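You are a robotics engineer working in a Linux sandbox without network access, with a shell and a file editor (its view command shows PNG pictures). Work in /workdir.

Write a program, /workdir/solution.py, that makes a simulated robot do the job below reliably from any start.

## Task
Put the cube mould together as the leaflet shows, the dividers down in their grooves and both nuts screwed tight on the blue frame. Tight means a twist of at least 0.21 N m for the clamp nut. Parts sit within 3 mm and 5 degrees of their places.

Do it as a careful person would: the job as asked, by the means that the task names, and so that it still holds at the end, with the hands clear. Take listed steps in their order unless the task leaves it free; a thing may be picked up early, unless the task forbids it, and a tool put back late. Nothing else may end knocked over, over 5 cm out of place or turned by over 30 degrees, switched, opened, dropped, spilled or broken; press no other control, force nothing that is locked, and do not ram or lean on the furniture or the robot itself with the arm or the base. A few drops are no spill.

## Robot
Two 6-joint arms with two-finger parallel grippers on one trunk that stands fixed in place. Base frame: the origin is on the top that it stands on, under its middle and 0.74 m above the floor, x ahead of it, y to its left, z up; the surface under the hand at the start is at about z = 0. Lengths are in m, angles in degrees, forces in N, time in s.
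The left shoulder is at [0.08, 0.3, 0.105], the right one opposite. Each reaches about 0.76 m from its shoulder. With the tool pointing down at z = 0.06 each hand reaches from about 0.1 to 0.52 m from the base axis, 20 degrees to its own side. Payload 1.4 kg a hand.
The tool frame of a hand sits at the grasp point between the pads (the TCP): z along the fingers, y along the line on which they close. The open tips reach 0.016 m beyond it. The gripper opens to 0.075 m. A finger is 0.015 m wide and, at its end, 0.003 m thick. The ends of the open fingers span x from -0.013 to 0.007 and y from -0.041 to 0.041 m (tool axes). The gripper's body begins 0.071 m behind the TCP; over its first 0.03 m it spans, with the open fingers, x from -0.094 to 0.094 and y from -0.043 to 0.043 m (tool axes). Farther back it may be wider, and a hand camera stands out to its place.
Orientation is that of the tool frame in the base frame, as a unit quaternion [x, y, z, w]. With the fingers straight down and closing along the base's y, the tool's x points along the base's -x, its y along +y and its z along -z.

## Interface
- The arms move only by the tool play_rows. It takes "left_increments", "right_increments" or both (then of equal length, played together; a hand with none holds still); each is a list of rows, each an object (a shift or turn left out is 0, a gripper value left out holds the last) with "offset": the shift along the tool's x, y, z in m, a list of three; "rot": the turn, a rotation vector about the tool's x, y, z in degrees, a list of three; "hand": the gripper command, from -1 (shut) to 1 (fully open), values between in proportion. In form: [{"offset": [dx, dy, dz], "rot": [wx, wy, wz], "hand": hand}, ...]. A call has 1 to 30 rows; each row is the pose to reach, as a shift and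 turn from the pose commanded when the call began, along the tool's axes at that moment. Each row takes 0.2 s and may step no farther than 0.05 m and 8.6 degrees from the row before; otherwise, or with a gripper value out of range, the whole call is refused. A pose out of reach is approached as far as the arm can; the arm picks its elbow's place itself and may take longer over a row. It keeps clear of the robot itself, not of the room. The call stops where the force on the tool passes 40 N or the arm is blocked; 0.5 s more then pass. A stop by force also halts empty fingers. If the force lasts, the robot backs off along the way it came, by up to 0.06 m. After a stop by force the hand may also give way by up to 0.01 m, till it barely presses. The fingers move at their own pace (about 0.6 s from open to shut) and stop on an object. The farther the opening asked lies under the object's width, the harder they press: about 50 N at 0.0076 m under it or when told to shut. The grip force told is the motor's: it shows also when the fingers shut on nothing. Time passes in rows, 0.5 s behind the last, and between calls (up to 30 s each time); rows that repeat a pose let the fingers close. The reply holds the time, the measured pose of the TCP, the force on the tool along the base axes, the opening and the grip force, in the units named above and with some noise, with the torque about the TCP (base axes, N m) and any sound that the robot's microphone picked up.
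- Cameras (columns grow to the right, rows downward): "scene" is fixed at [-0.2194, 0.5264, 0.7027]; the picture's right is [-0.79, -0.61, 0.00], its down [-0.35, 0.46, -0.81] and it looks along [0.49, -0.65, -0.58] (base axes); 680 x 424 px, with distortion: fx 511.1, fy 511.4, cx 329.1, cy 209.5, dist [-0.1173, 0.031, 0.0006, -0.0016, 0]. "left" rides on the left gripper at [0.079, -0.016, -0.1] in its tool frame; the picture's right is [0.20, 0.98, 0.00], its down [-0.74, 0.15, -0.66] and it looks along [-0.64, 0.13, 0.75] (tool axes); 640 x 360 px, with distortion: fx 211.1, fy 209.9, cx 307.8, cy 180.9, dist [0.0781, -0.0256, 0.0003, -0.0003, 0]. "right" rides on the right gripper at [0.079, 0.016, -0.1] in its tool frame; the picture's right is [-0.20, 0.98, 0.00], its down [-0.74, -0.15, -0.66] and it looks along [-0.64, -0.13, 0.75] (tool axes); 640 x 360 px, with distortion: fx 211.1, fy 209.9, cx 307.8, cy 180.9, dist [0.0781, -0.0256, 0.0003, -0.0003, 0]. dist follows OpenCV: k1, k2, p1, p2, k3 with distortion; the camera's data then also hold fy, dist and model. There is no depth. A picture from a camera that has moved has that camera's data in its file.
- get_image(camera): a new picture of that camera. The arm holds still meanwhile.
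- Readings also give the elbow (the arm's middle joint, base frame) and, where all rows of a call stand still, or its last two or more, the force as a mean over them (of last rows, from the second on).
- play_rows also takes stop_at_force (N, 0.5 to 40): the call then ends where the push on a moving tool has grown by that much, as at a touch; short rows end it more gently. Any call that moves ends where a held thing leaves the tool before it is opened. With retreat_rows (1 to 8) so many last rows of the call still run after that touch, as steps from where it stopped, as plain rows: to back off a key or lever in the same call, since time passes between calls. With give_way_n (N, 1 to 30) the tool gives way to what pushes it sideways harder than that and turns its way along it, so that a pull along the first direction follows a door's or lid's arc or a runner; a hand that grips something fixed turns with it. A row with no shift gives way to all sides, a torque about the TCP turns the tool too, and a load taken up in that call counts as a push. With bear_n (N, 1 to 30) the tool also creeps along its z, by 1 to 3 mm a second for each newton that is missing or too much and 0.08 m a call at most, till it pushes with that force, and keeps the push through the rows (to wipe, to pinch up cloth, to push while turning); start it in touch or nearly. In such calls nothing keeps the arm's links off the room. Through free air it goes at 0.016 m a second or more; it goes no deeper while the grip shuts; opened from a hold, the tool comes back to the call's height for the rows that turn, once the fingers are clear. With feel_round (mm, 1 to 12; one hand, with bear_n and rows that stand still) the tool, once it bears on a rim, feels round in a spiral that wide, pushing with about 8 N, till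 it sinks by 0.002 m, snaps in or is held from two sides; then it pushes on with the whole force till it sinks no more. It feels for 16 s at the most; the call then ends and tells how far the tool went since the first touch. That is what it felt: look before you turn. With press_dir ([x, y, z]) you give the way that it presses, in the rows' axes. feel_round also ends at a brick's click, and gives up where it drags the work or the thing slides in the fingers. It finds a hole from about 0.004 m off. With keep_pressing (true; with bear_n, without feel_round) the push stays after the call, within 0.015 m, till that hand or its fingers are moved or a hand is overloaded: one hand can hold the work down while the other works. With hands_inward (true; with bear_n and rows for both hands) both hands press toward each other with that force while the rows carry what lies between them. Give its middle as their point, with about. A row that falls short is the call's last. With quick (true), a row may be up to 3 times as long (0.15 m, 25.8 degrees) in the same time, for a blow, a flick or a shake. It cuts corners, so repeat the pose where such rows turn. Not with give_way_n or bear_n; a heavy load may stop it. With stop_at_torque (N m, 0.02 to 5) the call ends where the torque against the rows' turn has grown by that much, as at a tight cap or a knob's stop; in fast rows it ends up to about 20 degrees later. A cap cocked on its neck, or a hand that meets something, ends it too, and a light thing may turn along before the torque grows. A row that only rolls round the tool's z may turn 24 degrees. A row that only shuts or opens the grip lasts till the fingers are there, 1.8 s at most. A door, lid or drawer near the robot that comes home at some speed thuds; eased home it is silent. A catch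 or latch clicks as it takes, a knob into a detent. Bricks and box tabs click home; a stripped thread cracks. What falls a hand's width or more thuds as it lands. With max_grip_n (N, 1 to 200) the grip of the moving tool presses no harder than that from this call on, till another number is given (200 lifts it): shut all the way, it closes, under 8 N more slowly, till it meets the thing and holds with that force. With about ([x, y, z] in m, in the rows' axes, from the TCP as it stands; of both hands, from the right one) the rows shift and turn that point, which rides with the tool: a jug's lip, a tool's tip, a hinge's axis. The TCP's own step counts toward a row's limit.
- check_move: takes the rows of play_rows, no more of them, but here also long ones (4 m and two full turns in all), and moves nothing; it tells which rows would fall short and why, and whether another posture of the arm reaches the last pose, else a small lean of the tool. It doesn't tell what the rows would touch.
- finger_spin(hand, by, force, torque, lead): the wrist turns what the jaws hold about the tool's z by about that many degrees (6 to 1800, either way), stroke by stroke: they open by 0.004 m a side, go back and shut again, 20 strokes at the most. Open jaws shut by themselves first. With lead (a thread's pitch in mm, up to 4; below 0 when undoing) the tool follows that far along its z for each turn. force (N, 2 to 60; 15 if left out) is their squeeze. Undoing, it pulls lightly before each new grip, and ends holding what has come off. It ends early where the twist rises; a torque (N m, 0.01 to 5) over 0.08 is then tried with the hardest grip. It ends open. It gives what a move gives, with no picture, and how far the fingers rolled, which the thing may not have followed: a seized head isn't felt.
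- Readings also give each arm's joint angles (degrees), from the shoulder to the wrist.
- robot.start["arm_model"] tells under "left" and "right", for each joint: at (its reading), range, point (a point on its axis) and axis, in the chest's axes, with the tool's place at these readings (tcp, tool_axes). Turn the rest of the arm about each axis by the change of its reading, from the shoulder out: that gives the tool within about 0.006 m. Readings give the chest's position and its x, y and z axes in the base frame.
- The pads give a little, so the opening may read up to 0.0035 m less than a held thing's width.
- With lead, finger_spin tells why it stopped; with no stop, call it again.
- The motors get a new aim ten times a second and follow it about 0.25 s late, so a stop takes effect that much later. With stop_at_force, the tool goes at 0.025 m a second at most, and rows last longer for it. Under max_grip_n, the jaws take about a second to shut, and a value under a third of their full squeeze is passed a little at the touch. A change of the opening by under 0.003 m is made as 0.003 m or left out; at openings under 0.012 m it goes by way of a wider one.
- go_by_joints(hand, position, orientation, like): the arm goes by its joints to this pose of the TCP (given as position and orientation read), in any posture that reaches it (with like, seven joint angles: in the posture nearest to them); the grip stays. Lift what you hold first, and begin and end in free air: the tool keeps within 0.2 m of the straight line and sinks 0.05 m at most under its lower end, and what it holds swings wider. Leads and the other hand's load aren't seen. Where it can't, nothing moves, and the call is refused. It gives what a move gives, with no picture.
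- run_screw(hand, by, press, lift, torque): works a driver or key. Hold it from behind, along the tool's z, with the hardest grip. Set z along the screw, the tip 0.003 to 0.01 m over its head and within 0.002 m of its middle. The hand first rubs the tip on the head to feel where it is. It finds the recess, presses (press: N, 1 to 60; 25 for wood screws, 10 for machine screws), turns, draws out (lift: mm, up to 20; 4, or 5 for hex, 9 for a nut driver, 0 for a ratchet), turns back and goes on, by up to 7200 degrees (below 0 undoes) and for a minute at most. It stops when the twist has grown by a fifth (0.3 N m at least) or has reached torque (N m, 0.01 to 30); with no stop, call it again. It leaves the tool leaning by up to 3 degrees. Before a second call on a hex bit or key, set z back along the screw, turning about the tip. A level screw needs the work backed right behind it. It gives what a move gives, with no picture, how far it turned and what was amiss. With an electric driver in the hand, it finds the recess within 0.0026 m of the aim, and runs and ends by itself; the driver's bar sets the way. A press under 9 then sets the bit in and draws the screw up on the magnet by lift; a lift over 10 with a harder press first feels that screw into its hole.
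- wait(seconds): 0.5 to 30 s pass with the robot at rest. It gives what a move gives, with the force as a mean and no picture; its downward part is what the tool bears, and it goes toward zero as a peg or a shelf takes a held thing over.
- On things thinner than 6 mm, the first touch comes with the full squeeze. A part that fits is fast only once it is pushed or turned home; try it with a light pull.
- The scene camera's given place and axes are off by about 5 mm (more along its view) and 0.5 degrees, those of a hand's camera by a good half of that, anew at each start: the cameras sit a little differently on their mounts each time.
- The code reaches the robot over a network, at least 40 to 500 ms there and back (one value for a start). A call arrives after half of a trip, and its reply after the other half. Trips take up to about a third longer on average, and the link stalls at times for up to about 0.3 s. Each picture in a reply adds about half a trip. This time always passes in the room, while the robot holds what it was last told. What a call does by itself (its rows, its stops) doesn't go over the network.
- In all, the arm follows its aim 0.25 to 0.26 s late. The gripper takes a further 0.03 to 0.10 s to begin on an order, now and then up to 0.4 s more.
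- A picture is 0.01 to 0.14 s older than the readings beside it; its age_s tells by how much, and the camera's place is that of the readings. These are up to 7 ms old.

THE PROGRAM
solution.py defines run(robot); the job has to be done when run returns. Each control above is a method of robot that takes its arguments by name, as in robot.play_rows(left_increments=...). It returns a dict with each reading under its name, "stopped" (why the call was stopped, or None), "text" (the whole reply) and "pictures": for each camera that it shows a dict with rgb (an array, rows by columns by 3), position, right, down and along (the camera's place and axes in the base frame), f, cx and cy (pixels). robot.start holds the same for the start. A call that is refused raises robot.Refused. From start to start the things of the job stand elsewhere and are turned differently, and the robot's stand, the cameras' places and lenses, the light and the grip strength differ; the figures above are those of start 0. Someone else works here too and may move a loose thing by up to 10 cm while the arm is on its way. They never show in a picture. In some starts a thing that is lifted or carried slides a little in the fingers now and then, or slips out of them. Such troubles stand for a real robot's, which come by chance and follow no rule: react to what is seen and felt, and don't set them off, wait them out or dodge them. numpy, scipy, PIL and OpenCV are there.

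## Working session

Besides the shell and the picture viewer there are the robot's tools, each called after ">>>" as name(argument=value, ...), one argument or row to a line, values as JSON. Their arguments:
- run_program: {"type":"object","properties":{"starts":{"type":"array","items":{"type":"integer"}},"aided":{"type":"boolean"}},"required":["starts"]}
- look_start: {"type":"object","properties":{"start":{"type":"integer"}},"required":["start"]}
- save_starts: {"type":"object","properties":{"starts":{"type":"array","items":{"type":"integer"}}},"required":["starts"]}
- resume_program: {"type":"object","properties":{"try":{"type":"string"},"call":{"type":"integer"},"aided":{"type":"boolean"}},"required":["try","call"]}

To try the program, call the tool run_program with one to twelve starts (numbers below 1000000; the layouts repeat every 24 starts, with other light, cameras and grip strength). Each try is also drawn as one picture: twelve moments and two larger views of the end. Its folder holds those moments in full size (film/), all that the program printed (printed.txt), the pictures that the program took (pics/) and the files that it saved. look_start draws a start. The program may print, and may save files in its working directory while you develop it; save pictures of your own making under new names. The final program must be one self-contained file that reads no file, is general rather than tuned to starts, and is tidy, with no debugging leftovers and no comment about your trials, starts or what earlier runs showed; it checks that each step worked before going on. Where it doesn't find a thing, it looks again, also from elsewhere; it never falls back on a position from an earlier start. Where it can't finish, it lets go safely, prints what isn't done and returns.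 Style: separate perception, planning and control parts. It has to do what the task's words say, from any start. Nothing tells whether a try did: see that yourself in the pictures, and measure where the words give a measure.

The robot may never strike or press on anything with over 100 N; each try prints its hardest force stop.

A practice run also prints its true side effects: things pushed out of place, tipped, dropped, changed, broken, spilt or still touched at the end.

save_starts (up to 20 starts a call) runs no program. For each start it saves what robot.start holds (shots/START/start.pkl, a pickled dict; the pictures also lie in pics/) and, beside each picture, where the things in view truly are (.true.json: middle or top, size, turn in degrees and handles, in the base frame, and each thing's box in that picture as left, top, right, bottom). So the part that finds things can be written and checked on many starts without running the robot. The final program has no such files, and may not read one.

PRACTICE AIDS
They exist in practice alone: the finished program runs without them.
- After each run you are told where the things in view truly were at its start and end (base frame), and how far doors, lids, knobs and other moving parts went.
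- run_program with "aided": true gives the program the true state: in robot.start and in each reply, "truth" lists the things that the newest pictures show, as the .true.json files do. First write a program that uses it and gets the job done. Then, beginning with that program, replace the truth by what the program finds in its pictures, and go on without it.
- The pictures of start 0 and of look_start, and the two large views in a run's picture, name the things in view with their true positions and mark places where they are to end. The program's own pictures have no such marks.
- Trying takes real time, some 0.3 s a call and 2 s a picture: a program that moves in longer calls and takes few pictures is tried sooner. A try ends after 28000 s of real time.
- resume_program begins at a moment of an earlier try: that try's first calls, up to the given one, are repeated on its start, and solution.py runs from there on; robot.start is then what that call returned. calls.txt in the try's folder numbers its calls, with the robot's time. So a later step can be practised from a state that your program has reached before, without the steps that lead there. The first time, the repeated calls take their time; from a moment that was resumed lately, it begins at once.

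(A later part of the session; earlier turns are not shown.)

```bash
cd /workdir; wc -l src/*.py; cat src/g_job.py
```

```text
   212 src/a_geometry.py
   290 src/b_models.py
   363 src/c_perception.py
   250 src/d_search.py
   142 src/d_tfallen.py
   467 src/e_planning.py
   184 src/f_arm.py
   553 src/g_job.py
  2461 total
# ======================================================================================
# Control: keeping track of the things
# ======================================================================================

class Scout:
    """Moves the cameras so as to find the things, to keep their poses known and to calibrate the arms."""

    def __init__(self, robot):
        self.robot, self.world, self.random = robot, World(), np.random.default_rng(1)
        world = self.world
        self.arms = {side: Arm(robot, world, side) for side in SIDES}
        self.leaflet, self.base, _, self.holder, *_ = map(world.add, (LEAFLET, BASE, FRAME, HOLDER, WALL, WALL, NUT, NUT))
        for x in SLOTS:
            world.put(world.add(DIVIDER), self.holder, flat_pose(x, 0, 0, SLOT_FLOOR), spread((0.5, 1.5, 0.2), (0.3, 1.5, 1)))
        self.examined = set()

    @property
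    def missing(self):
        return [thing for thing in self.world.listed if thing.lost]

    def park(self, side):
        arm = self.arms[side]
        if travel_length(arm.joints, self.world.parking[side][0]) > 0.03:
            arm.travel(self.world.parking[side], None if arm.load else FULL_GAP)

    def visit(self, side, postures, opening=None):
        """Takes one arm to one of the postures, with the other one out of the way."""
        self.park(other_side(side))
        self.arms[side].travel(postures, opening)
        return self.arms[side]

    def view_of(self, points, sides, distances):
        """A picture of some points from the first arm that can take one, or None."""
        for side, farther in itertools.product(sides, (0.0, 0.12)):
            self.park(other_side(side))
            postures = viewpoints(self.world, side, points, np.add(distances, farther), self.random)
            try:
                return self.visit(side, postures).look()
            except NoRoute:
                continue
        return None

    def outline(self, thing):
        return apply(self.world.pose(thing), some(thing.shape.edges[:, :3], 30))

    def survey(self):
        """Finds all things and calibrates both arms."""
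        world = self.world
        world.floor = STUD_TOP
        view = world.view("scene", self.robot.start["pictures"]["scene"])
        spot(world, view, self.leaflet)
        map_room(world, find_table(world, view))
        for side, arm in self.arms.items():
            arm.rise(0.03)
            arm.follow([folded(side, arm.joints[0])])
        self.search([self.leaflet, self.base])
        if self.base.lost:
            raise Failure("the mould base is not to be seen")
        world.floor = WALL_TOP
        for side in SIDES:
            self.calibrate(side)
        self.search(self.missing)
        self.examine()

    def calibrate(self, side):
        """Looks at the base from unlike postures, which shows how the arm's joints and camera really sit."""
        world, visited = self.world, []
        self.park(other_side(side))
        for count in range(4):
            postures = []
            for distances in ((0.16, 0.3), (0.25, 0.38), (0.35, 0.55))[count == 0:]:
                postures = postures or list(itertools.islice(
                    viewpoints(world, side, self.outline(self.base), distances, self.random), 12))
            if visited:
                postures.sort(key=lambda joints: -min(np.abs(joints - seen) @ (1, 1, 1, 1, 2, 1) for seen in visited))
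            view = self.visit(side, postures).look()
            visited.append(view.joints)
            self.check_base(view, widest=35 if count < 2 else 12)
            world.observe_fingers(view)
            if count >= 2:
                self.take_stock(view)

    def check_base(self, view, others=(), widest=12):
        """Fits the base with what is on it, and other things, to a picture. Finds the base anew if it has been moved."""
        world, before, was = self.world, self.world.snapshot(), self.world.pose(self.base)
        matches = world.observe(view, [*others, *world.family(self.base)], widest)
        if refuted(matches[len(others):]):
            world.restore(before)
            if not spot(world, view, self.base, was):
                self.search([self.base])
            if others:
                raise Trouble("the mould base is not where it was")
        return matches[:len(others)]

    def take_stock(self, view):
        """Looks for the missing things in a picture, and takes a good look at those that it shows well."""
        world = self.world
        for thing in self.missing:
            spot(world, view, thing)
        for thing in world.things if view.camera in SIDES else []:
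            if thing.parent is None and thing is not self.base and thing not in self.examined and well_seen(world, view, thing):
                before = world.snapshot()
                if spot(world, view, thing, world.pose(thing)):
                    self.examined.add(thing)
                else:
                    world.restore(before)

    def examine(self):
        """Takes a near look at each thing that has only been seen from afar."""
        world = self.world
        for _ in range(16):
            things = [thing for thing in world.things if thing.parent is None and thing not in self.examined | {self.base}]
            if not things:
                break
            thing = min(things, key=lambda thing: world.pose(thing)[1, 3])
            side = nearest_side(world.pose(thing)[:3, 3])
            view = self.view_of(self.outline(thing), (side, other_side(side)), (0.17, 0.3))
            self.examined.add(thing)
            if view:
                before = world.snapshot()
                if spot(world, view, thing, world.pose(thing)):
                    self.take_stock(view)
                elif thing is self.leaflet:
                    world.restore(before)
                else:
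                    self.examined.remove(thing)
                    self.search([thing])
        world.floor = 0.0

    def search(self, wanted):
        """Looks for lost things from the scene camera and then patch by patch from the hands, near ones first."""
        world, floor = self.world, self.world.floor
        if not wanted:
            return
        self.examined -= set(wanted)
        for arm in self.arms.values():
            arm.rise(np.clip(WALL_TOP + 0.02 + TIP - arm.tool[2, 3], 0, None))
        world.floor = max(floor, WALL_TOP)
        for side in SIDES:
            self.park(side)
        views = [world.view("scene", self.robot.get_image(camera="scene")["pictures"]["scene"])]
        self.take_stock(views[0])
        for swing, side in itertools.product((0, -35, 35), SIDES):
            if self.leaflet in wanted and self.leaflet.lost:
                with contextlib.suppress(NoRoute):
                    views.append(self.visit(side, [folded(side, swing * DEG, 20 * DEG)]).look())
                    self.take_stock(views[-1])
        for _ in range(2):
            patches = PATCHES[world.table.distance(balls(PATCHES.mean(1))) < -0.02]
            while True:
                sought = [thing for thing in wanted if thing.lost and thing is not self.leaflet]
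                for view in views if sought else []:
                    patches = patches[~Overview(world, view).shows(patches)]
                if not sought or not len(patches):
                    break
                last = sought[0].local[:2, 3] if sought[0].local[:2, 3].any() else (0.3, 0.0)
                index = np.linalg.norm(patches.mean(1) - last, axis=1).argmin()
                points, patches = np.c_[patches[index], np.zeros(patches.shape[1])], np.delete(patches, index, axis=0)
                views = [view for view in [self.view_of(points, [nearest_side(points.mean(0))], (0.24, 0.36))] if view]
                for view in views:
                    self.take_stock(view)
        world.floor = floor


# ======================================================================================
# Control: the job
# ======================================================================================

GRIPPED = spread((1.3, 0.12, 0.8), (0.2, 1, 0.2))
IN_HAND = spread((3, 0.03, 3), (0.05, 5, 0.05))
SETTLED = spread((0.4, 0.4, 0.25), (0.3, 0.2, 0.3))
UNSETTLED = spread((0.5, 0.5, 3), (1.5, 1.5, 0.4))
STROKE_STEP = 4 * DEG
TIGHT = 0.21


class Place:
    """Where on the base a part belongs, and how far above that its feet first meet their guides."""

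    def __init__(self, shape, local, guided, feet, sway):
        self.shape, self.local, self.guided, self.feet, self.sway = shape, local, guided, np.array(feet), sway
        self.approach = guided + (0.018 if shape is DIVIDER else 0.014)
        self.thing = None


def mould_places():
    """The places in the order of the leaflet's steps."""
    def ends(x, y=0):
        return (x, y, 0), (-x, -y, 0)
    return [[Place(WALL, flat_pose(0, y, yaw, PLATE), PIN_TOP - PLATE, ends(PIN_X), (2, 1.5, 0.5))
             for y, yaw in ((PIN_Y, 0), (-PIN_Y, np.pi))],
            [Place(DIVIDER, flat_pose(x, 0, 0, PLATE), WALL_HEIGHT, ends(0, DIVIDER_WIDTH / 2), (2, 1.2, 0.7)) for x in GROOVES],
            [Place(FRAME, flat_pose(0, 0, 0, WALL_TOP), STUD_TOP - WALL_TOP, ends(STUD_X), (1.5, 1.5, 0.5))],
            [Place(NUT, flat_pose(x, 0, 0, THREAD_START), STUD_TOP - THREAD_START, ends(0), (1.5, 1.5, 3))
             for x in (-STUD_X, STUD_X)]]


class Job(Scout):
    """Puts the mould together."""

    def __init__(self, robot):
        super().__init__(robot)
        self.steps, self.twists = mould_places(), {}

    def work(self):
        self.survey()
        for places in self.steps:
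            for _ in places:
                self.persist(lambda: self.mount_one(places), 8)
        self.clamp([place.thing for place in self.steps[-1]])

    def persist(self, action, tries):
        """Repeats an action until it reports success, and clears up after each trouble."""
        reason = "it did not get done"
        for _ in range(tries):
            try:
                self.recover()
                if action():
                    return
            except Trouble as trouble:
                reason = str(trouble)
                print(f"Trouble: {reason}")
                self.back_off()
        raise Failure(reason)

    def back_off(self):
        """Takes the hands up from their work, and notes a thing that is no longer in a hand."""
        for arm in self.arms.values():
            if arm.load_gone:
                self.lose(arm.load)
            with contextlib.suppress(Trouble):
                if not arm.load and arm.gap < HANDLING[NUT].release:
                    arm.grip(arm.gap + 0.012)
                if arm.tool[2, 3] < 0.13:
                    arm.rise(0.05)

    def lose(self, thing):
        """Notes that a thing is no longer known to be where it was."""
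        thing.parent, thing.local, thing.lost = None, self.world.pose(thing), True

    def recover(self):
        """Finds what has been lost since the survey."""
        if self.missing:
            self.search(self.missing)
            self.examine()
        for thing in self.missing:
            if thing is not self.leaflet:
                raise Failure(f"a {thing.shape.name} is not to be seen")

    def mount_one(self, places):
        """Does one transfer toward filling these places. Tells whether it filled one."""
        mounted = [place.thing for place in places]
        things = [thing for thing in self.world.things if thing.shape is places[0].shape and thing not in mounted]
        things = [thing for thing in things if thing.parent in SIDES] or things
        transfer, place = plan_next(self.world, things, self.base, [place for place in places if not place.thing])
        if transfer is None:
            raise Trouble(f"no way was found to bring a {places[0].shape.name} to its place")
        arm = self.arms[transfer.grasp.side]
        if not arm.load:
            self.take_up(arm, transfer)
        if place is None:
            self.set_down(arm, transfer.goal.local @ transfer.goal_turn)
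        else:
            self.put_in(arm, place, transfer.goal_turn)
        return place is not None

    def take_up(self, arm, transfer):
        """Makes sure where a thing is, grips it and lifts it."""
        world, thing, handling = self.world, transfer.thing, HANDLING[transfer.thing.shape]

        def grasp():
            return world.pose(thing) @ transfer.start_turn @ transfer.grasp.tool
        planned, root = grasp(), thing.root
        self.visit(arm.side, [world.joints_for(arm.side, raised(planned, LIFT))], handling.opening)
        if root is self.base:
            world.loosen(thing, spread(1, 2))
            if refuted(self.check_base(arm.look(), [thing])):
                self.lose(thing)
        else:
            spot(world, arm.look(), root, world.pose(root))
        shift, angle = separation(grasp(), planned)
        if root.lost or thing.lost or shift > 0.008 or angle > 5 * DEG:
            raise Trouble(f"the {root.shape.name} is not where it was")
        arm.settle([raised(grasp(), LIFT - 0.006)], 2 * MM, 1)
        arm.trace([raised(grasp(), 0.004)])
        if arm.tool[2, 3] > grasp()[2, 3] + 0.012:
            raise Trouble(f"the fingers do not get round the {thing.shape.name}")
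        arm.settle([grasp()], 1.5 * MM, 2)
        arm.grip(0)
        if abs(arm.gap - handling.width) > 2.5 * MM:
            arm.grip(handling.opening)
            raise Trouble(f"the {thing.shape.name} was not gripped")
        miss = inverse(grasp()) @ arm.tool
        sliding = np.r_[miss[:3, 3], turn_of(miss)] * (1, 0, 1, 0, 1, 0)
        world.put(thing, arm.side, inverse(transfer.grasp.tool @ nudge(sliding)), GRIPPED)
        arm.sag = np.zeros(6)
        lifted = raised(arm.tool, LIFT)
        arm.trace([lifted])
        arm.allow_for_miss(lifted)
        arm.trace([lifted])

    def check_load(self, arm, sigma):
        """Looks how the thing lies in the hand, and where the base is. Tells whether the thing could be made out."""
        view, was = arm.look(), self.world.pose(self.base)
        if not fit_load(self.world, view, arm.load, sigma):
            return False
        self.check_base(view, widest=22)
        if separation(self.world.pose(self.base), was)[0] > 0.008 or self.base.lost:
            raise Trouble("the mould base is not where it was")
        return True

    def set_down(self, arm, frame):
        """Sets the thing in the hand down on the table."""
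        world, thing = self.world, arm.load
        self.visit(arm.side, [world.joints_for(arm.side, arm.tool_for(raised(frame, LIFT)))])
        self.check_load(arm, IN_HAND)
        arm.settle([arm.tool_for(raised(frame, 0.012))], 2 * MM, 2)
        self.press_down(arm, frame)
        self.let_go(arm, None, flat_pose(*world.pose(thing)[:2, 3], yaw_of(world.pose(thing))), resting(2, 2))
        if not spot(world, arm.look(), thing, world.pose(thing)):
            raise Trouble(f"the {thing.shape.name} did not stay where it was set down")

    def press_down(self, arm, frame):
        """Lowers the thing in the hand until it rests at this pose, with a light push."""
        arm.trace([arm.tool_for(raised(frame, -0.0045 - max(arm.sag[2], 0)))], 0.004)

    def let_go(self, arm, parent, local, sigma):
        thing = arm.load
        arm.relax()
        arm.grip(HANDLING[thing.shape].release)
        self.world.put(thing, parent, local, sigma)
        arm.rise(LIFT)

    def put_in(self, arm, place, variant):
        """Brings the thing in the hand to its place on the base, lets go and checks that it sits there."""
        world, thing = self.world, arm.load

        def local():
            return (self.groove_pose(place) if thing.shape is DIVIDER else place.local) @ variant

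        def goal(height=0.0):
            return raised(world.pose(self.base) @ local(), height)
        lead_in = self.lead_into_grooves if thing.shape is DIVIDER else self.lead_over_pegs
        for attempt in range(4):
            if attempt == 2 or world.doubt(self.base, arm.side) > 1.5 * MM:
                self.check_base(self.view_of(self.outline(self.base), [arm.side], (0.16, 0.3)) or arm.look())
            if attempt != 1:
                self.visit(arm.side, [world.joints_for(arm.side, arm.tool_for(goal(place.approach)))])
            if self.check_load(arm, IN_HAND) and lead_in(arm, place, goal, attempt) and self.push_home(arm, place, goal):
                break
            arm.settle([arm.tool_for(goal(place.approach))], 2 * MM, 1, 0.005)
        else:
            self.unload(arm)
            raise Trouble(f"the {thing.shape.name} does not go into its place")
        self.let_go(arm, self.base, local(), UNSETTLED)
        world.loosen(self.base, resting(0.3, 0.2) * SIDEWAYS)
        view = arm.look()
        if not self.sits(thing, view):
            view = self.view_of(self.outline(thing), (arm.side, other_side(arm.side)), (0.13, 0.22))
            if not view or not self.sits(thing, view):
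                self.check_base(view or arm.look(), [thing])
                raise Trouble(f"the {thing.shape.name} does not sit in its place")
        world.put(thing, self.base, thing.local, SETTLED)
        self.check_base(view)
        place.thing = thing

    def sits(self, thing, view):
        """Whether a picture shows a thing level and at the height that it should have."""
        before = self.world.snapshot()
        matches = self.check_base(view, [thing])
        miss = self.world.value(thing)
        self.world.restore(before)
        return not refuted(matches) and -4 * MM < miss[2] < 2.5 * MM and np.linalg.norm(miss[3:5]) < 3 * DEG

    def groove_pose(self, place):
        """The pose of a divider between the grooves as the walls really stand."""
        walls = [self.world.local_pose(wall.thing) for wall in self.steps[0]]
        left, right = (apply(wall, (place.local[0, 3] * np.sign(wall[0, 0]), -GROOVE_DEPTH, WALL_HEIGHT)) for wall in walls)
        return flat_pose(*(left + right)[:2] / 2, np.arctan2(right[0] - left[0], left[1] - right[1]), PLATE)

    def depths(self, arm, feet, level):
        """How far these points of the thing in the hand are below a level."""
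        return level - apply(self.world.pose(arm.load), feet)[:, 2]

    def work_in(self, arm, entry, feet, level, sway, sizes=(0, 1, 1.3, 1.6, 2, 2.4)):
        """Bears lightly toward the entry pose and sways wider and wider, until the feet are below the level."""
        phases = np.arange(1, 17) * np.pi / 4
        for count, size in enumerate(sizes):
            sways = np.c_[np.sin(phases), np.cos(phases) * (-1) ** count, np.sin(1.5 * phases)] * sway * (MM, MM, DEG) * size
            frames = [displaced(entry, np.r_[turn(Z * yaw_of(entry)) @ (x, y, 0), 0, 0, yaw]) for x, y, yaw in sways if size]
            arm.trace([arm.tool_for(frame) for frame in frames + [entry]], 0.004 if size else 0.002)
            if self.depths(arm, feet, level).min() > 0:
                return True
            arm.allow_for_miss(arm.tool_for(entry), 0.6 * SIDEWAYS)
        return False

    def lead_over_pegs(self, arm, place, goal, attempt):
        """Gets the holes of a wall, the frame or a nut over their pins or studs."""
        arm.settle([arm.tool_for(goal(place.guided + 0.005))])
        self.check_load(arm, IN_HAND / 3)
        arm.settle([arm.tool_for(goal(place.guided + 0.004))], 1.2 * MM, 2)
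        return self.work_in(arm, goal(place.guided - 0.008), place.feet, goal(place.guided - 0.0025)[2, 3], place.sway,
                            (0, 1, 1.3, 1.6, 2, 2.4)[attempt > 0:])

    def lead_into_grooves(self, arm, place, goal, attempt):
        """Gets one lower corner of a divider into its groove, and then the other."""
        def tilted(sign, outward, height, tilt):
            return goal() @ nudge(np.r_[0, sign * outward, WALL_HEIGHT + height, -sign * tilt * DEG, 0, 0], sign * place.feet[0])

        def cost(sign):
            tools = [arm.tool_for(tilted(sign, 0, height, 12)) for height in (0.008, -0.008)]
            reach = reach_cost(self.world, arm.side, tools)
            return reach + (crowding_cost(Space(self.world, arm.side, arm.gap, [arm.load]), tools) if reach < np.inf else 0)
        signs = sorted((1, -1), key=cost)
        sign = signs[attempt % 2 if cost(signs[1]) < np.inf else 0]
        arm.settle([arm.tool_for(tilted(sign, -0.0015, 0.005, 12))])
        self.check_load(arm, IN_HAND / 3)
        arm.settle([arm.tool_for(tilted(sign, -0.0015, 0.004, 12))], 1.2 * MM, 2)
        if not self.work_in(arm, tilted(sign, -0.0015, -0.007, 12), [sign * place.feet[0]], WALL_TOP - 0.002, (2, 0, 0)):
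            return False
        arm.trace([arm.tool_for(tilted(sign, 0.0005, -0.008, 11)), arm.tool_for(tilted(sign, 0.001, -0.009, 6))], 0.003)
        if not self.work_in(arm, tilted(sign, 0.001, -0.0125, 4), place.feet, WALL_TOP - 0.002, place.sway):
            return False
        arm.trace([arm.tool_for(goal(WALL_HEIGHT - 0.018))], 0.003)
        return True

    def push_home(self, arm, place, goal):
        """Makes sure that the thing in the hand is in its guides, and lowers it bit by bit all the way."""
        seen = self.check_load(arm, IN_HAND * (0.2, 1, 0.5, 1, 1, 1))
        if not seen or self.depths(arm, place.feet, goal(place.guided)[2, 3]).min() < 1.5 * MM:
            return False
        middle = [place.feet.mean(0)]
        while (height := -self.depths(arm, middle, goal()[2, 3])[0]) > 0.006:
            if not self.work_in(arm, goal(height - 0.01), middle, goal(height - 0.003)[2, 3], place.sway, (0, 0.6, 1, 1.4)):
                return False
        self.press_down(arm, goal())
        return True

    def clamp(self, nuts):
        """Screws the nuts down. Neither is tightened before both are near the frame, or it would tip the frame."""
        for nut, gap in zip(nuts, (0.6 * MM, 0.1 * MM)):
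            self.persist(lambda: self.run_down(nut, gap), 4)
        for nut in nuts * 2:
            self.persist(lambda: self.tighten(nut), 4)

    def seat_of(self, nut):
        return self.world.pose(self.base) @ flat_pose(nut.local[0, 3], 0, 0, FRAME_TOP)

    def reach_for(self, nut):
        """Brings an open hand round a nut on its stud. Returns the arm and the tool poses of its stroke."""
        world = self.world
        side, stroke = plan_strokes(world, nut, self.seat_of(nut), STROKE_STEP)
        if side is None:
            raise Trouble("no way was found to turn a nut")
        arm = self.arms[side]
        if np.linalg.norm(arm.tool[:3, 3] - self.seat_of(nut)[:3, 3]) > 0.032:
            entry = stroke[stroke_entry(world, side, self.seat_of(nut), stroke)]
            self.leave_nuts()
            self.visit(side, [world.joints_for(side, raised(self.seat_of(nut) @ entry, 0.03))], HANDLING[NUT].release)
            if refuted(self.check_base(arm.look(), [nut])):
                raise Trouble("a nut is not on its stud")
            arm.settle([raised(self.seat_of(nut) @ entry, 0.026)], 2 * MM, 1)
            arm.settle([self.seat_of(nut) @ entry], 1.5 * MM, 2)
        return arm, stroke

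    def leave_nuts(self):
        for arm in self.arms.values():
            if arm.tool[2, 3] < FRAME_TOP + 0.035:
                arm.rise(0.03)

    def regrip(self, arm, nut, stroke):
        """Turns the open hand back to the start of its stroke and grips the nut. Returns the stroke's true poses."""
        tools = [self.seat_of(nut) @ tool for tool in stroke]
        here = np.argmin([separation(tool, arm.tool)[1] for tool in tools])
        arm.settle(tools[here:0:-1] + tools[:1], 1.8 * MM, 2, ROW_SHIFT)
        arm.grip(0)
        if abs(arm.gap - HANDLING[NUT].width) > 2.5 * MM:
            raise Trouble("a nut was not gripped")
        return tools

    def run_down(self, nut, gap):
        """Turns a nut until it is this far above the frame. Tells whether a look bears that out."""
        world = self.world
        arm, stroke = self.reach_for(nut)
        for count in itertools.count():
            steps = min(int((nut.local[2, 3] - FRAME_TOP - gap) / THREAD_PITCH * 2 * np.pi / STROKE_STEP), len(stroke) - 1)
            if steps < 5:
                break
            arm.trace(self.regrip(arm, nut, stroke)[:steps + 1], ROW_SHIFT)
            nut.local = raised(nut.local, -steps * STROKE_STEP * THREAD_PITCH / (2 * np.pi))
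            arm.grip(HANDLING[NUT].release)
            if count % 3 == 0:
                self.check_base(arm.look(), [nut])
        before = world.snapshot()
        world.loosen(nut, spread((0, 0, 3), 0))
        self.check_base(arm.look(), [nut])
        height = world.local_pose(nut)[2, 3]
        world.restore(before)
        if height > nut.local[2, 3] + 2 * MM:
            nut.local = raised(nut.local, height - nut.local[2, 3] - MM)
            return False
        return True

    def tighten(self, nut):
        """Turns a nut on until the fingers slip on it. Tells whether the twist was well beyond tight."""
        arm, stroke = self.reach_for(nut)
        resisted = nut in self.twists
        for _ in range(int(3 * np.pi / STROKE_STEP / len(stroke)) + 1):
            tools, twists = self.regrip(arm, nut, stroke), []
            index = 0
            while index < len(tools) - 1 and len(twists) < 16:
                ahead = tools[index + 1:index + (2 if resisted else 9)]
                arm.trace(ahead, ROW_SHIFT)
                index += len(ahead)
                resisted = resisted or arm.moment[2] > 0.16
                twists += [arm.moment[2]] * bool(resisted)
            arm.play(line(arm.aim, displaced(arm.measured, arm.sag), 0.006))
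            arm.grip(HANDLING[NUT].release)
            if len(twists) > 1 and sorted(twists)[-2] > TIGHT + 0.09:
                self.twists[nut] = sorted(twists)[-2]
                return True
        return False

    def finish(self):
        """Puts down what is in a hand, takes the hands clear and says what is not done."""
        for arm in self.arms.values():
            with contextlib.suppress(Trouble):
                if arm.load:
                    self.unload(arm)
        with contextlib.suppress(Trouble):
            self.leave_nuts()
        for side in SIDES:
            with contextlib.suppress(Trouble):
                self.park(side)
        undone = [f"a {place.shape.name} is not in its place" for places in self.steps for place in places if not place.thing]
        undone += ["a nut is not tight" for place in self.steps[-1] if place.thing and place.thing not in self.twists]
        print("Not done: " + "; ".join(undone) if undone else "The mould is assembled.")

    def unload(self, arm):
        planner = Planner(self.world, arm.load)
        transfers = (planner.direct([planner.station(None, frame)]) for frame in planner.free_spots())
        transfer = next((transfer for transfer in transfers if transfer), None)
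        if transfer:
            self.set_down(arm, transfer.goal.local @ transfer.goal_turn)


def run(robot):
    job = Job(robot)
    try:
        job.work()
    except (Failure, Trouble, robot.Refused) as reason:
        print(f"Giving up: {reason}")
    job.finish()
```

```bash
cd /workdir; cat src/e_planning.py
```

```text
# ======================================================================================
# Planning: free space and routes
# ======================================================================================

LIMIT_ROOM = 2.5 * DEG
FAR = 0.04
TRAVEL_ROOM = 0.014
SELF_ROOM = 0.004
OVERHANG = 0.09


def map_room(world, top):
    """Notes the table and the room that counts as free: a little beyond the table, and where the arms now are."""
    world.table = Solids([apply(top, prism(rectangle(*TABLE_SIZE), -1, 2))])
    outlines = [apply(top, prism(rectangle(*np.add(TABLE_SIZE, 2 * OVERHANG)), 0, 0))[:, :2]]
    outlines += [circle(radius + 0.04, x, y, 8) for side in SIDES
                 for x, y, _, radius in arm_balls(arm_frames(side, world.joints[side]))]
    world.room = Solids([prism(np.vstack(outlines), -1, 2)])
    world.parking = {side: parking_postures(world, side) for side in SIDES}


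class Space:
    """What one arm, with a given opening and its load, has to keep clear of."""

    def __init__(self, world, side, gap, ignored=()):
        self.world, self.side = world, side
        things = [thing for thing in world.things if thing not in ignored]
        self.bare_hand = hand_balls(side, gap)
        self.hand = np.vstack([self.bare_hand] + [moved_balls(world.local_pose(thing), thing.shape.balls)
                                                  for thing in things if thing.parent == side])
        obstacles = [(thing.shape.solids, world.pose(thing), np.clip(1.5 * world.doubt(thing.root, side) - 5 * MM, 0, 0.03))
                     for thing in things if thing.parent != side]
        obstacles += [(solids, np.eye(4), SELF_ROOM) for solids in (TRUNK, *PEDESTALS.values())]
        self.obstacles = [(solids, inverse(frame), margin) for solids, frame, margin in obstacles]
        self.lows = np.array([apply(frame, solids.corners).min(0) - FAR - margin for solids, frame, margin in obstacles])
        self.highs = np.array([apply(frame, solids.corners).max(0) + FAR + margin for solids, frame, margin in obstacles])
        other = other_side(side)
        self.other_arm = [arm_balls(world.true_frames(other, joints))
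                          for joints in (world.parking[other][0], world.joints[other])]

    def clearance(self, joints, travelling=True):
        """The least distance of the arm from anything, up to FAR, and from postures that the robot has refused.

        At work the fingers may come close to the table, and the other arm is parked.
        """
        frames = self.world.true_frames(self.side, joints)
        hand, links = moved_balls(frames[-1], self.hand), link_balls(frames)
        heights = hand[:, 2] - hand[:, 3] - self.world.floor * travelling
        least = heights[travelling | (hand[:, 3] > 0) | (heights < 0)].min(initial=FAR)
        for rows in (hand, links):
            low, high = (rows[:, :3] - rows[:, 3:]).min(0), (rows[:, :3] + rows[:, 3:]).max(0)
            for index in np.flatnonzero(((low < self.highs) & (high > self.lows)).all(1)):
                solids, local, margin = self.obstacles[index]
                if rows is hand or solids is not PEDESTALS[self.side]:
                    least = solids.clearance(moved_balls(local, rows), least + margin) - margin
        coarse = np.vstack([hand[::4], links])
        return min(least, ball_gap(hand, links[:UPPER_ARM_BALLS]) - SELF_ROOM, 0.65 * self.read_gap(joints) - MM,
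                   ball_gap(coarse, self.other_arm[travelling]) - 0.02, self.world.room.depth(coarse),
                   *(travel_length(joints, refused) - 0.015 for refused in self.world.refused[self.side]))

    def read_gap(self, joints):
        """The distance of the hand from the robot's body as the robot itself reckons it, from the motors."""
        hand = moved_balls(arm_frames(self.side, joints)[-1], self.bare_hand)
        return min(solids.clearance(hand, 2 * FAR) for solids in (TRUNK, PEDESTALS[self.side]))

    def passable(self, start, end, rooms):
        """Whether the straight way in joint space is free; the room asked for may be less at its ends."""
        length = travel_length(start, end)
        count = int(length / 0.012) + 2
        for index in sorted(range(1, count), key=lambda index: -(index & -index)):
            share = index / count
            wanted = min(TRAVEL_ROOM, rooms[0] + 0.08 * share * length, rooms[1] + 0.08 * (1 - share) * length)
            if self.clearance(start + share * (end - start)) < wanted:
                return False
        return True

    def route(self, start, goal):
        """Joint angles to pass through from start to goal, or None. Two trees of free ways grow till they meet."""
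        trees = [[([end], self.clearance(end) - 1.5 * MM)] for end in (start, goal)]
        if self.passable(start, goal, [tree[0][1] for tree in trees]):
            return [goal]
        for via in self.detours(start, goal):
            room = self.clearance(via)
            if room < TRAVEL_ROOM + 2 * MM:
                continue
            ways = []
            for tree in trees:
                nearest = tree[:1] + sorted(tree[1:], key=lambda branch: travel_length(branch[0][-1], via))[:2]
                way = next((way + [via] for way, last in nearest if self.passable(way[-1], via, (last, room))), None)
                if way:
                    tree.append((way, room))
                    ways.append(way)
            if len(ways) == 2:
                return ways[0][1:] + ways[1][-2::-1]
        return None

    def detours(self, start, goal):
        """Postures above and nearer than the two ends, the shortest detours first, and then folded ones."""
        random = np.random.default_rng(0)
        vias = []
        for share in random.choice([0.0, 0.5, 1.0], 400):
            tool = arm_frames(self.side, start + share * (goal - start))[-1]
            outward = unit((tool[:3, 3] - FOOT[self.side]) * (1, 1, 0))
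            size = random.uniform(0.1, 1)
            shift = Z * random.uniform(0.03, 0.16) - outward * random.uniform(0, 0.16) + random.normal(0, 0.025, 3)
            lean = np.cross(outward, Z) * random.uniform(-0.1, 0.6) + Z * random.normal(0, 0.4)
            via = arm_joints(self.side, pose(turn(lean * size ** 2) @ tool[:3, :3], tool[:3, 3] + shift * size))
            if joint_room(via) > LIMIT_ROOM:
                vias.append(via)
        vias.sort(key=lambda via: travel_length(start, via) + travel_length(via, goal))
        high = [np.r_[folded(self.side, swing)[:5], roll] for swing in np.linspace(start[0], goal[0], 5)
                for roll in (start[5], goal[5], 0)]
        return vias[:50] + high + vias[50:]


def travel_length(start, end):
    """About how far the farthest part of the arm moves between two postures."""
    return np.linalg.norm((end - start) * (0.45, 0.4, 0.35, 0.25, 0.18, 0.14))


def folded(side, swing, lean=5 * DEG, out=0.2):
    """A posture with the hand high up and close to the arm's foot."""
    outward = turn(Z * swing)
    return arm_joints(side, pose(outward @ turn(-Y * lean) @ DOWN, FOOT[side] + outward @ (out, 0, 0.185)))


def parking_postures(world, side):
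    """The postures in which an arm may wait, first those that are turned farthest from the work."""
    outward = np.sign(FOOT[side][1]) * DEG
    postures = [folded(side, 85 * outward, out=0.26)] + [folded(side, swing * outward) for swing in range(75, 0, -10)]
    return [joints for joints in postures if world.room.depth(arm_balls(arm_frames(side, joints))) > 0.005] + [folded(side, 0)]


# ======================================================================================
# Planning: where to look from
# ======================================================================================

def viewpoints(world, side, points, distances, random):
    """Free postures from which the hand's camera sees the points, the most telling and nearest first."""
    middle, rated = points.mean(0), []
    swing = np.arctan2(*(middle - FOOT[side])[1::-1])
    mount = MOUNT[side]
    blockers = [(PALM, np.eye(4))] + [(FINGER, finger) for finger in finger_poses(world.gaps[side])]
    blockers += [(thing.shape.solids, world.local_pose(thing)) for thing in [world.load(side)] if thing]
    for _ in range(700):
        lean, yaw, roll = random.uniform((-10, -25, -115), (55, 25, 115)) * DEG
        rotation = turn(Z * swing) @ turn(-Y * lean) @ turn(X * yaw) @ turn(Z * roll) @ DOWN
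        sight = mount[:3, :3] @ unit(np.array([random.uniform(-0.5, 0.5), random.uniform(-0.55, -0.3), 1]))
        distance = random.uniform(*distances)
        tool = pose(rotation, middle - rotation @ (mount[:3, 3] + sight * distance))
        joints = world.joints_for(side, tool)
        if joint_room(joints) < LIMIT_ROOM or tool[2, 3] < TIP + world.floor + 0.02:
            continue
        local = apply(inverse(tool), points)
        seen = apply(inverse(mount), local)
        shown = (np.abs(seen[:, :2]) < seen[:, 2:] * (1.3, 0.76)).all(1)
        for solids, frame in blockers:
            shown &= ~solids.hide(apply(inverse(frame), local), apply(inverse(frame), mount[:3, 3]), 3 * MM)
        steepness = -(rotation @ sight)[2]
        rated.append((0.5 * travel_length(world.joints[side], joints) + distance - shown.mean() - 0.8 * steepness, joints))
    space = Space(world, side, world.gaps[side])
    return (joints for _, joints in sorted(rated, key=lambda entry: entry[0]) if space.clearance(joints) >= 0.02)


def nearest_side(position):
    return min(SIDES, key=lambda side: np.linalg.norm(position - FOOT[side]))


# ======================================================================================
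# Planning: grasps and transfers
# ======================================================================================

Pinch = collections.namedtuple("Pinch", "width opening release")


class Grasp:
    """An arm's tool pose in the frame of a thing, with the width gripped and the openings to take and to release."""

    def __init__(self, side, tool, pinch, cost=0.0):
        self.side, self.tool, self.pinch, self.cost = side, tool, pinch, cost


def tool_at(spot, yaw, lean, lowest=1.5 * MM):
    """The tool pose that has a spot between the pads, raised so that the fingers stay above the lowest level."""
    rotation = turn(Z * yaw * DEG) @ turn(Y * lean * DEG) @ DOWN
    tool = pose(rotation, spot + rotation[:, 0] * 3 * MM)
    return raised(tool, max(0.0, lowest - apply(tool, FINGER.corners)[:, 2].min()))


def grasps_from_above(shape, pinch, spots, yaws, leans, lies=((0, 0),), lowest=(1.5 * MM,)):
    """Grasps of a thing that lies in one of some ways. A spot is x, y, z and a cost, and the cheapest come first."""
    tools = [(inverse(shape.lying(*lie)) @ tool_at(spot, yaw, lean, level), cost + (lean / 20) ** 2 + (level - lowest[0]) / MM)
             for (*spot, cost), yaw, lean, lie, level in itertools.product(spots, yaws, leans, lies, lowest)]
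    return [Grasp(side, tool, pinch, cost) for tool, cost in sorted(tools, key=lambda entry: entry[1]) for side in SIDES
            if shape.solids.clearance(moved_balls(tool, WRIST_BALLS), FAR) > 4 * MM]


class Handling:
    """How a kind of thing is handled.

    It is the same again after each of the turns. It is mounted with one of the grasps; the rescues are
    for when it has fallen over, and it may be left in the halfway lie while it is being set upright.
    """

    def __init__(self, turns, grasps, rescues=(), halfway=None):
        self.turns, self.grasps, self.rescues, self.halfway = turns, grasps, list(rescues), halfway
        self.pinch = grasps[0].pinch


LEANS = sorted(range(-54, 55, 6), key=abs)
BOTH_WAYS, SHALLOW = (0, 180), (0.8 * MM, 2.5 * MM)


def wall_handling():
    def spots(height):
        return [(x * MM, 0, height, abs(x) / 10) for x in (0, 15, -15, 30, -30, 55, -55)]
    across_width, across_height = Pinch(WALL_WIDTH, 0.042, 0.028), Pinch(WALL_HEIGHT, FULL_GAP, FULL_GAP)
    return Handling([np.eye(4)], grasps_from_above(WALL, across_width, spots(0.037), BOTH_WAYS, LEANS),
                    grasps_from_above(WALL, across_height, spots(0.0), BOTH_WAYS, (0, 15, -15, 30, -30), [(90, 0), (-90, 0)])
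                    + grasps_from_above(WALL, across_width, spots(0.037), BOTH_WAYS, (0, 24, -24), [(180, 0)]))


def divider_handling():
    top_spots = [(0, y * MM, 0.048, abs(y) / 7) for y in (0, 7, -7)]
    flat_spots = [(x * MM, 0, 0, abs(x) / 10) for x in (0, 12, -12)]
    across_thickness = Pinch(DIVIDER_THICK, 0.022, 0.014)
    return Handling(DIVIDER.half_turns(), grasps_from_above(DIVIDER, across_thickness, top_spots, [90], LEANS[:11]),
                    grasps_from_above(DIVIDER, Pinch(DIVIDER_WIDTH, FULL_GAP, 0.07), flat_spots, [0], LEANS, [(0, 90)], SHALLOW)
                    + grasps_from_above(DIVIDER, Pinch(WALL_HEIGHT, 0.072, 0.065), [(0, 0, 0, 2)], [90], LEANS[:9], [(0, 90)], SHALLOW)
                    + grasps_from_above(DIVIDER, across_thickness, [(0, 0, 0.05, 0)], [90], LEANS, [(90, 0)]), (0, 90))


def frame_handling():
    return Handling(FRAME.half_turns(), grasps_from_above(FRAME, Pinch(0.016, 0.04, 0.026), [(0, 0.033, 0, 0)], BOTH_WAYS, LEANS[:15]))


def nut_handling():
    pinch = Pinch(2 * NUT_RADIUS, 0.052, 0.042)
    return Handling([flat_pose(0, 0, yaw * DEG) for yaw in range(0, 360, 20)],
                    grasps_from_above(NUT, pinch, [(0, 0, 0.02, 0)], [0], LEANS),
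                    grasps_from_above(NUT, pinch, [(0, 0, 0.012, 0)], [0], LEANS, [(180, 0)]), (0, 90))


HANDLING = {WALL: wall_handling(), DIVIDER: divider_handling(), FRAME: frame_handling(), NUT: nut_handling()}
NUT_PINCH = HANDLING[NUT].pinch
LIFT, SAG, STAND_OFF = 0.042, 0.012, 0.09


def reach_cost(world, side, tools):
    """Grows as these tool poses come near the ends of the arm's reach; infinite beyond."""
    room = np.inf
    for tool in tools:
        room = min(room, joint_room(world.joints_for(side, tool)))
        if room < 1.5 * DEG:
            return np.inf
    return 2 * max(0.0, 1 - room / (12 * DEG)) ** 3


def crowding_cost(space, tools):
    """Grows as the arm comes near other things at these tool poses; infinite where it would touch them."""
    least = min(space.clearance(space.world.joints_for(space.side, tool), travelling=False) for tool in tools)
    return np.inf if least < 0.5 * MM else 4 * max(0.0, 1 - least / 0.008) ** 3


class Station:
    """A pose at which a thing is taken up or else set down, relative to a parent, and the height to come from."""

    def __init__(self, planner, parent, local, rise=LIFT, taking=False):
        self.planner, self.parent, self.local, self.rise, self.taking = planner, parent, local, rise, taking
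        self.frame = planner.world.pose(parent) @ local
        self.options, self.rating = functools.cache(self.options), functools.cache(self.rating)

    def tools(self, grasp, variant, heights):
        return [hovering(self.frame @ variant @ grasp.tool, height) for height in heights]

    def options(self, grasp):
        """The reach costs of a grasp for the thing's equal turns that are in reach, the least first."""
        def cost(variant, heights):
            return reach_cost(self.planner.world, grasp.side, self.tools(grasp, variant, heights))

        def from_above(variant):
            _, closing, pointing = self.frame[2, :3] @ variant[:3, :3] @ grasp.tool[:3, :3]
            return pointing < -0.3 and abs(closing) < 0.65
        costs = [(max(cost(variant, (self.rise, 0)), min(cost(variant, [self.rise + SAG]), 3)), variant)
                 for variant in filter(from_above, self.planner.handling.turns)]
        return sorted((entry for entry in costs if entry[0] < np.inf), key=lambda entry: entry[0])

    def bound(self, grasp):
        return self.options(grasp)[0][0] if self.options(grasp) else np.inf

    def rating(self, grasp):
        """The whole cost of a grasp here, and the turn of the thing that goes with it."""
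        best = np.inf, None
        for cost, variant in self.options(grasp):
            if cost < best[0]:
                space = self.planner.space(grasp.side, grasp.pinch.opening if self.taking else grasp.pinch.release)
                cost += crowding_cost(space, self.tools(grasp, variant, np.linspace(0, self.rise, 3)))
                best = min(best, (cost, variant), key=lambda entry: entry[0])
        return best


class Transfer:
    """One arm's way of taking a thing from a station (None if it is in the hand) to another."""

    def __init__(self, thing, grasp, start, goal):
        self.thing, self.grasp, self.goal = thing, grasp, goal
        start_cost, self.start_turn = start.rating(grasp) if start else (0.0, None)
        goal_cost, self.goal_turn = goal.rating(grasp) if start_cost < np.inf else (np.inf, None)
        self.cost = grasp.cost + start_cost + goal_cost


class Planner:
    """Plans how one thing gets to a goal, directly or by way of a free spot on the table."""

    def __init__(self, world, thing):
        self.world, self.thing, self.handling = world, thing, HANDLING[thing.shape]
        self.space = functools.cache(lambda side, gap: Space(world, side, gap, [thing]))
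        if thing.parent in SIDES:
            self.start, self.grasps = None, [Grasp(thing.parent, inverse(world.local_pose(thing)), thing.pinch)]
        else:
            self.start = Station(self, thing.parent, world.local_pose(thing), taking=True)
            self.grasps = self.handling.grasps + self.handling.rescues * thing.fallen

    def between(self, grasps, start, goals):
        """The cheapest transfer from the start to one of the goals, or None."""
        best, least = None, np.inf
        for grasp, goal in itertools.product(grasps, goals):
            if grasp.cost < least and grasp.cost + goal.bound(grasp) + (start.bound(grasp) if start else 0) < least:
                transfer = Transfer(self.thing, grasp, start, goal)
                if transfer.cost < least:
                    best, least = transfer, transfer.cost
        return best

    def direct(self, goals):
        return self.between(self.grasps, self.start, goals)

    def usable(self, grasps, stations):
        """The first few grasps that can be had at one of the stations."""
        grasps = (grasp for grasp in grasps if any(not station or station.rating(grasp)[0] < np.inf for station in stations))
        return list(itertools.islice(grasps, 120 if self.thing.fallen else 16))

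    def staged(self, goals, most=np.inf, lie=(0, 0)):
        """The first of two transfers that cost less than the most, or None."""
        grasps = self.usable(self.grasps, [self.start])
        onward = self.usable(self.handling.grasps + self.handling.rescues * any(lie), goals)
        best, found = None, 0
        for frame in itertools.islice(self.free_spots(lie), 400 if onward and grasps else 0):
            first = self.between(grasps, self.start, [Station(self, None, frame)])
            second = first and self.between(onward, Station(self, None, frame, taking=True), goals)
            if second and first.cost + second.cost < most:
                best, most = first, first.cost + second.cost
            found += bool(second)
            if found >= 25:
                break
        return best

    def room_for(self, frame):
        """How far the thing at this pose would be from all others, up to FAR."""
        return min(solids.clearance(moved_balls(local @ frame, self.thing.shape.balls), FAR)
                   for solids, local, _ in self.space(SIDES[0], FULL_GAP).obstacles)

    def free_spots(self, lie=(0, 0)):
        """Poses on the table with room round them, in a mixed order."""
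        random, shape, table = np.random.default_rng(0), self.thing.shape, self.world.table
        for x, y, yaw in random.uniform((*table.low[:2], -np.pi), (*table.high[:2], np.pi), (8000, 3)):
            frame = flat_pose(x, y, yaw) @ shape.lying(*lie)
            if (min(np.hypot(*((x, y) - FOOT[side][:2])) for side in SIDES) < 0.45
                    and table.depth(balls(apply(frame, shape.solids.corners))) > 0.08 and self.room_for(frame) > 0.022):
                yield frame

    def by_halfway(self):
        """The first of two transfers that set a fallen thing upright on the table, or None."""
        uprights = [Station(self, None, frame) for frame in itertools.islice(self.free_spots(), 10)]
        return self.handling.halfway and self.staged(uprights, lie=self.handling.halfway)


def plan_next(world, things, parent, places):
    """The transfer to begin with, to get the things to the places, and its place (None for the table)."""
    planners = [Planner(world, thing) for thing in things]
    goals = [[Station(planner, parent, place.local, place.approach) for place in places] for planner in planners]
    direct = [[planner.direct([goal]) if goes_directly(planner.thing) else None for goal in row]
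              for planner, row in zip(planners, goals)]
    costs = np.array([[min(transfer.cost, 8.0) if transfer else 8.0 for transfer in row] for row in direct])
    for row, column in sorted(zip(*linear_sum_assignment(costs)), key=lambda pair: costs[pair]):
        transfer = direct[row][column]
        if costs[row, column] > 2.5 and (things[row].shape is not DIVIDER or not transfer):
            staging = planners[row].staged(goals[row], transfer.cost - 1.5 if transfer else np.inf)
            if staging:
                return staging, None
        if transfer:
            return transfer, places[column]
    return (planners[0].by_halfway() if things[0].fallen else None), None


def goes_directly(thing):
    """A fallen wall or nut could be the wrong way round, so it is first stood on the table and looked at."""
    return not thing.fallen or thing.shape in (DIVIDER, FRAME)


class Handover:
    """One hand holds a thing at a pose in the air, and the other takes it from there with a mounting grasp."""

    def __init__(self, planner, giving, taking, frame):
        self.thing, self.giving, self.taking, self.frame = planner.thing, giving, taking, frame
        self.start_turn, world = np.eye(4), planner.world
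        self.ways = {grasp: [drawn_back(frame @ grasp.tool, share * STAND_OFF) for share in (1, 0.5, 0.2, 0)]
                     for grasp in (giving, taking)}
        self.cost = giving.cost + taking.cost + 3 * tilt_of(frame @ taking.tool) + 10 * frame[2, 3]
        for grasp, tools in self.ways.items():
            self.cost += reach_cost(world, grasp.side, tools) if self.cost < np.inf else 0

    def free(self, planner):
        """Whether the arms keep clear of each other and of everything else."""
        world, arms = planner.world, []
        for grasp, tools in self.ways.items():
            if crowding_cost(planner.space(grasp.side, grasp.pinch.opening), tools) > 0:
                return False
            postures = [world.true_frames(grasp.side, world.joints_for(grasp.side, tool)) for tool in tools]
            hand = hand_balls(grasp.side, grasp.pinch.opening)
            fine = np.vstack([np.vstack([moved_balls(frames[-1], hand), link_balls(frames)]) for frames in postures])
            arms.append((fine, fine[:len(fine) // len(tools)], arm_balls(postures[-1])))
        (first, first_far, first_near), (second, second_far, second_near) = arms
        apart = min(ball_gap(first_far, second_near), ball_gap(second_far, first_near))
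        return planner.room_for(self.frame) > 0.03 and apart > 0.02 and ball_gap(first, second) > 0.012


def plan_handover(world, thing):
    """The cheapest of many handovers that are tried at random, or None."""
    planner, random, handovers = Planner(world, thing), np.random.default_rng(0), []
    givings = planner.usable(planner.grasps, [planner.start])
    takings = {side: [grasp for grasp in planner.handling.grasps[:200] if grasp.side != side] for side in SIDES}
    for giving in random.choice(givings, 20000 * bool(givings)):
        taking = random.choice(takings[giving.side])
        rotation = turn(random.normal(0, 0.5, 3)) @ turn(Z * random.uniform(-np.pi, np.pi)) @ DOWN
        frame = pose(rotation, random.uniform((0.15, -0.22, 0.11), (0.45, 0.22, 0.24))) @ inverse(taking.tool)
        handovers.append(Handover(planner, giving, taking, frame))
    handovers = sorted((handover for handover in handovers if handover.cost < np.inf), key=lambda handover: handover.cost)
    return next((handover for handover in handovers[:1500] if handover.free(planner)), None)


def plan_strokes(world, nut, seat, step):
    """The arm that can turn a nut farthest in one stroke, and its tool poses in the frame of the nut's seat."""
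    best, count = (0.0, None, []), round(2 * np.pi / step)
    spaces = {side: Space(world, side, NUT_PINCH.release, [nut]) for side in SIDES}
    for lean, side in itertools.product(LEANS, SIDES):
        if 1 - abs(lean) / 60 < best[0]:
            break
        tools = [flat_pose(0, 0, -index * step) @ tool_at(Z * 0.02, 0, lean, 4 * MM) for index in range(count)]
        free = [reach_cost(world, side, [seat @ tool]) < 0.8 and crowding_cost(spaces[side], [seat @ tool]) < 2
                for tool in tools]
        for first in (index for index in range(count) if free[index] and not free[index - 1]):
            length = next(length for length in range(count) if not free[(first + length) % count])
            stroke = [tools[(first + index) % count] for index in range(length)]
            merit = min(length * step / (230 * DEG), 1) * (1 - abs(lean) / 60)
            if merit > best[0] and length >= 6 and stroke_entry(world, side, seat, stroke) is not None:
                best = merit, side, stroke
    return best[1:]


def stroke_entry(world, side, seat, stroke):
    """The index of the first tool pose of a stroke that the hand can come down to from above, or None."""
    space = Space(world, side, NUT_PINCH.release)
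    for index, tool in enumerate(stroke):
        hover = raised(seat @ tool, 0.03)
        if reach_cost(world, side, [hover]) < np.inf and crowding_cost(space, [hover]) < 0.5:
            return index
    return None
```

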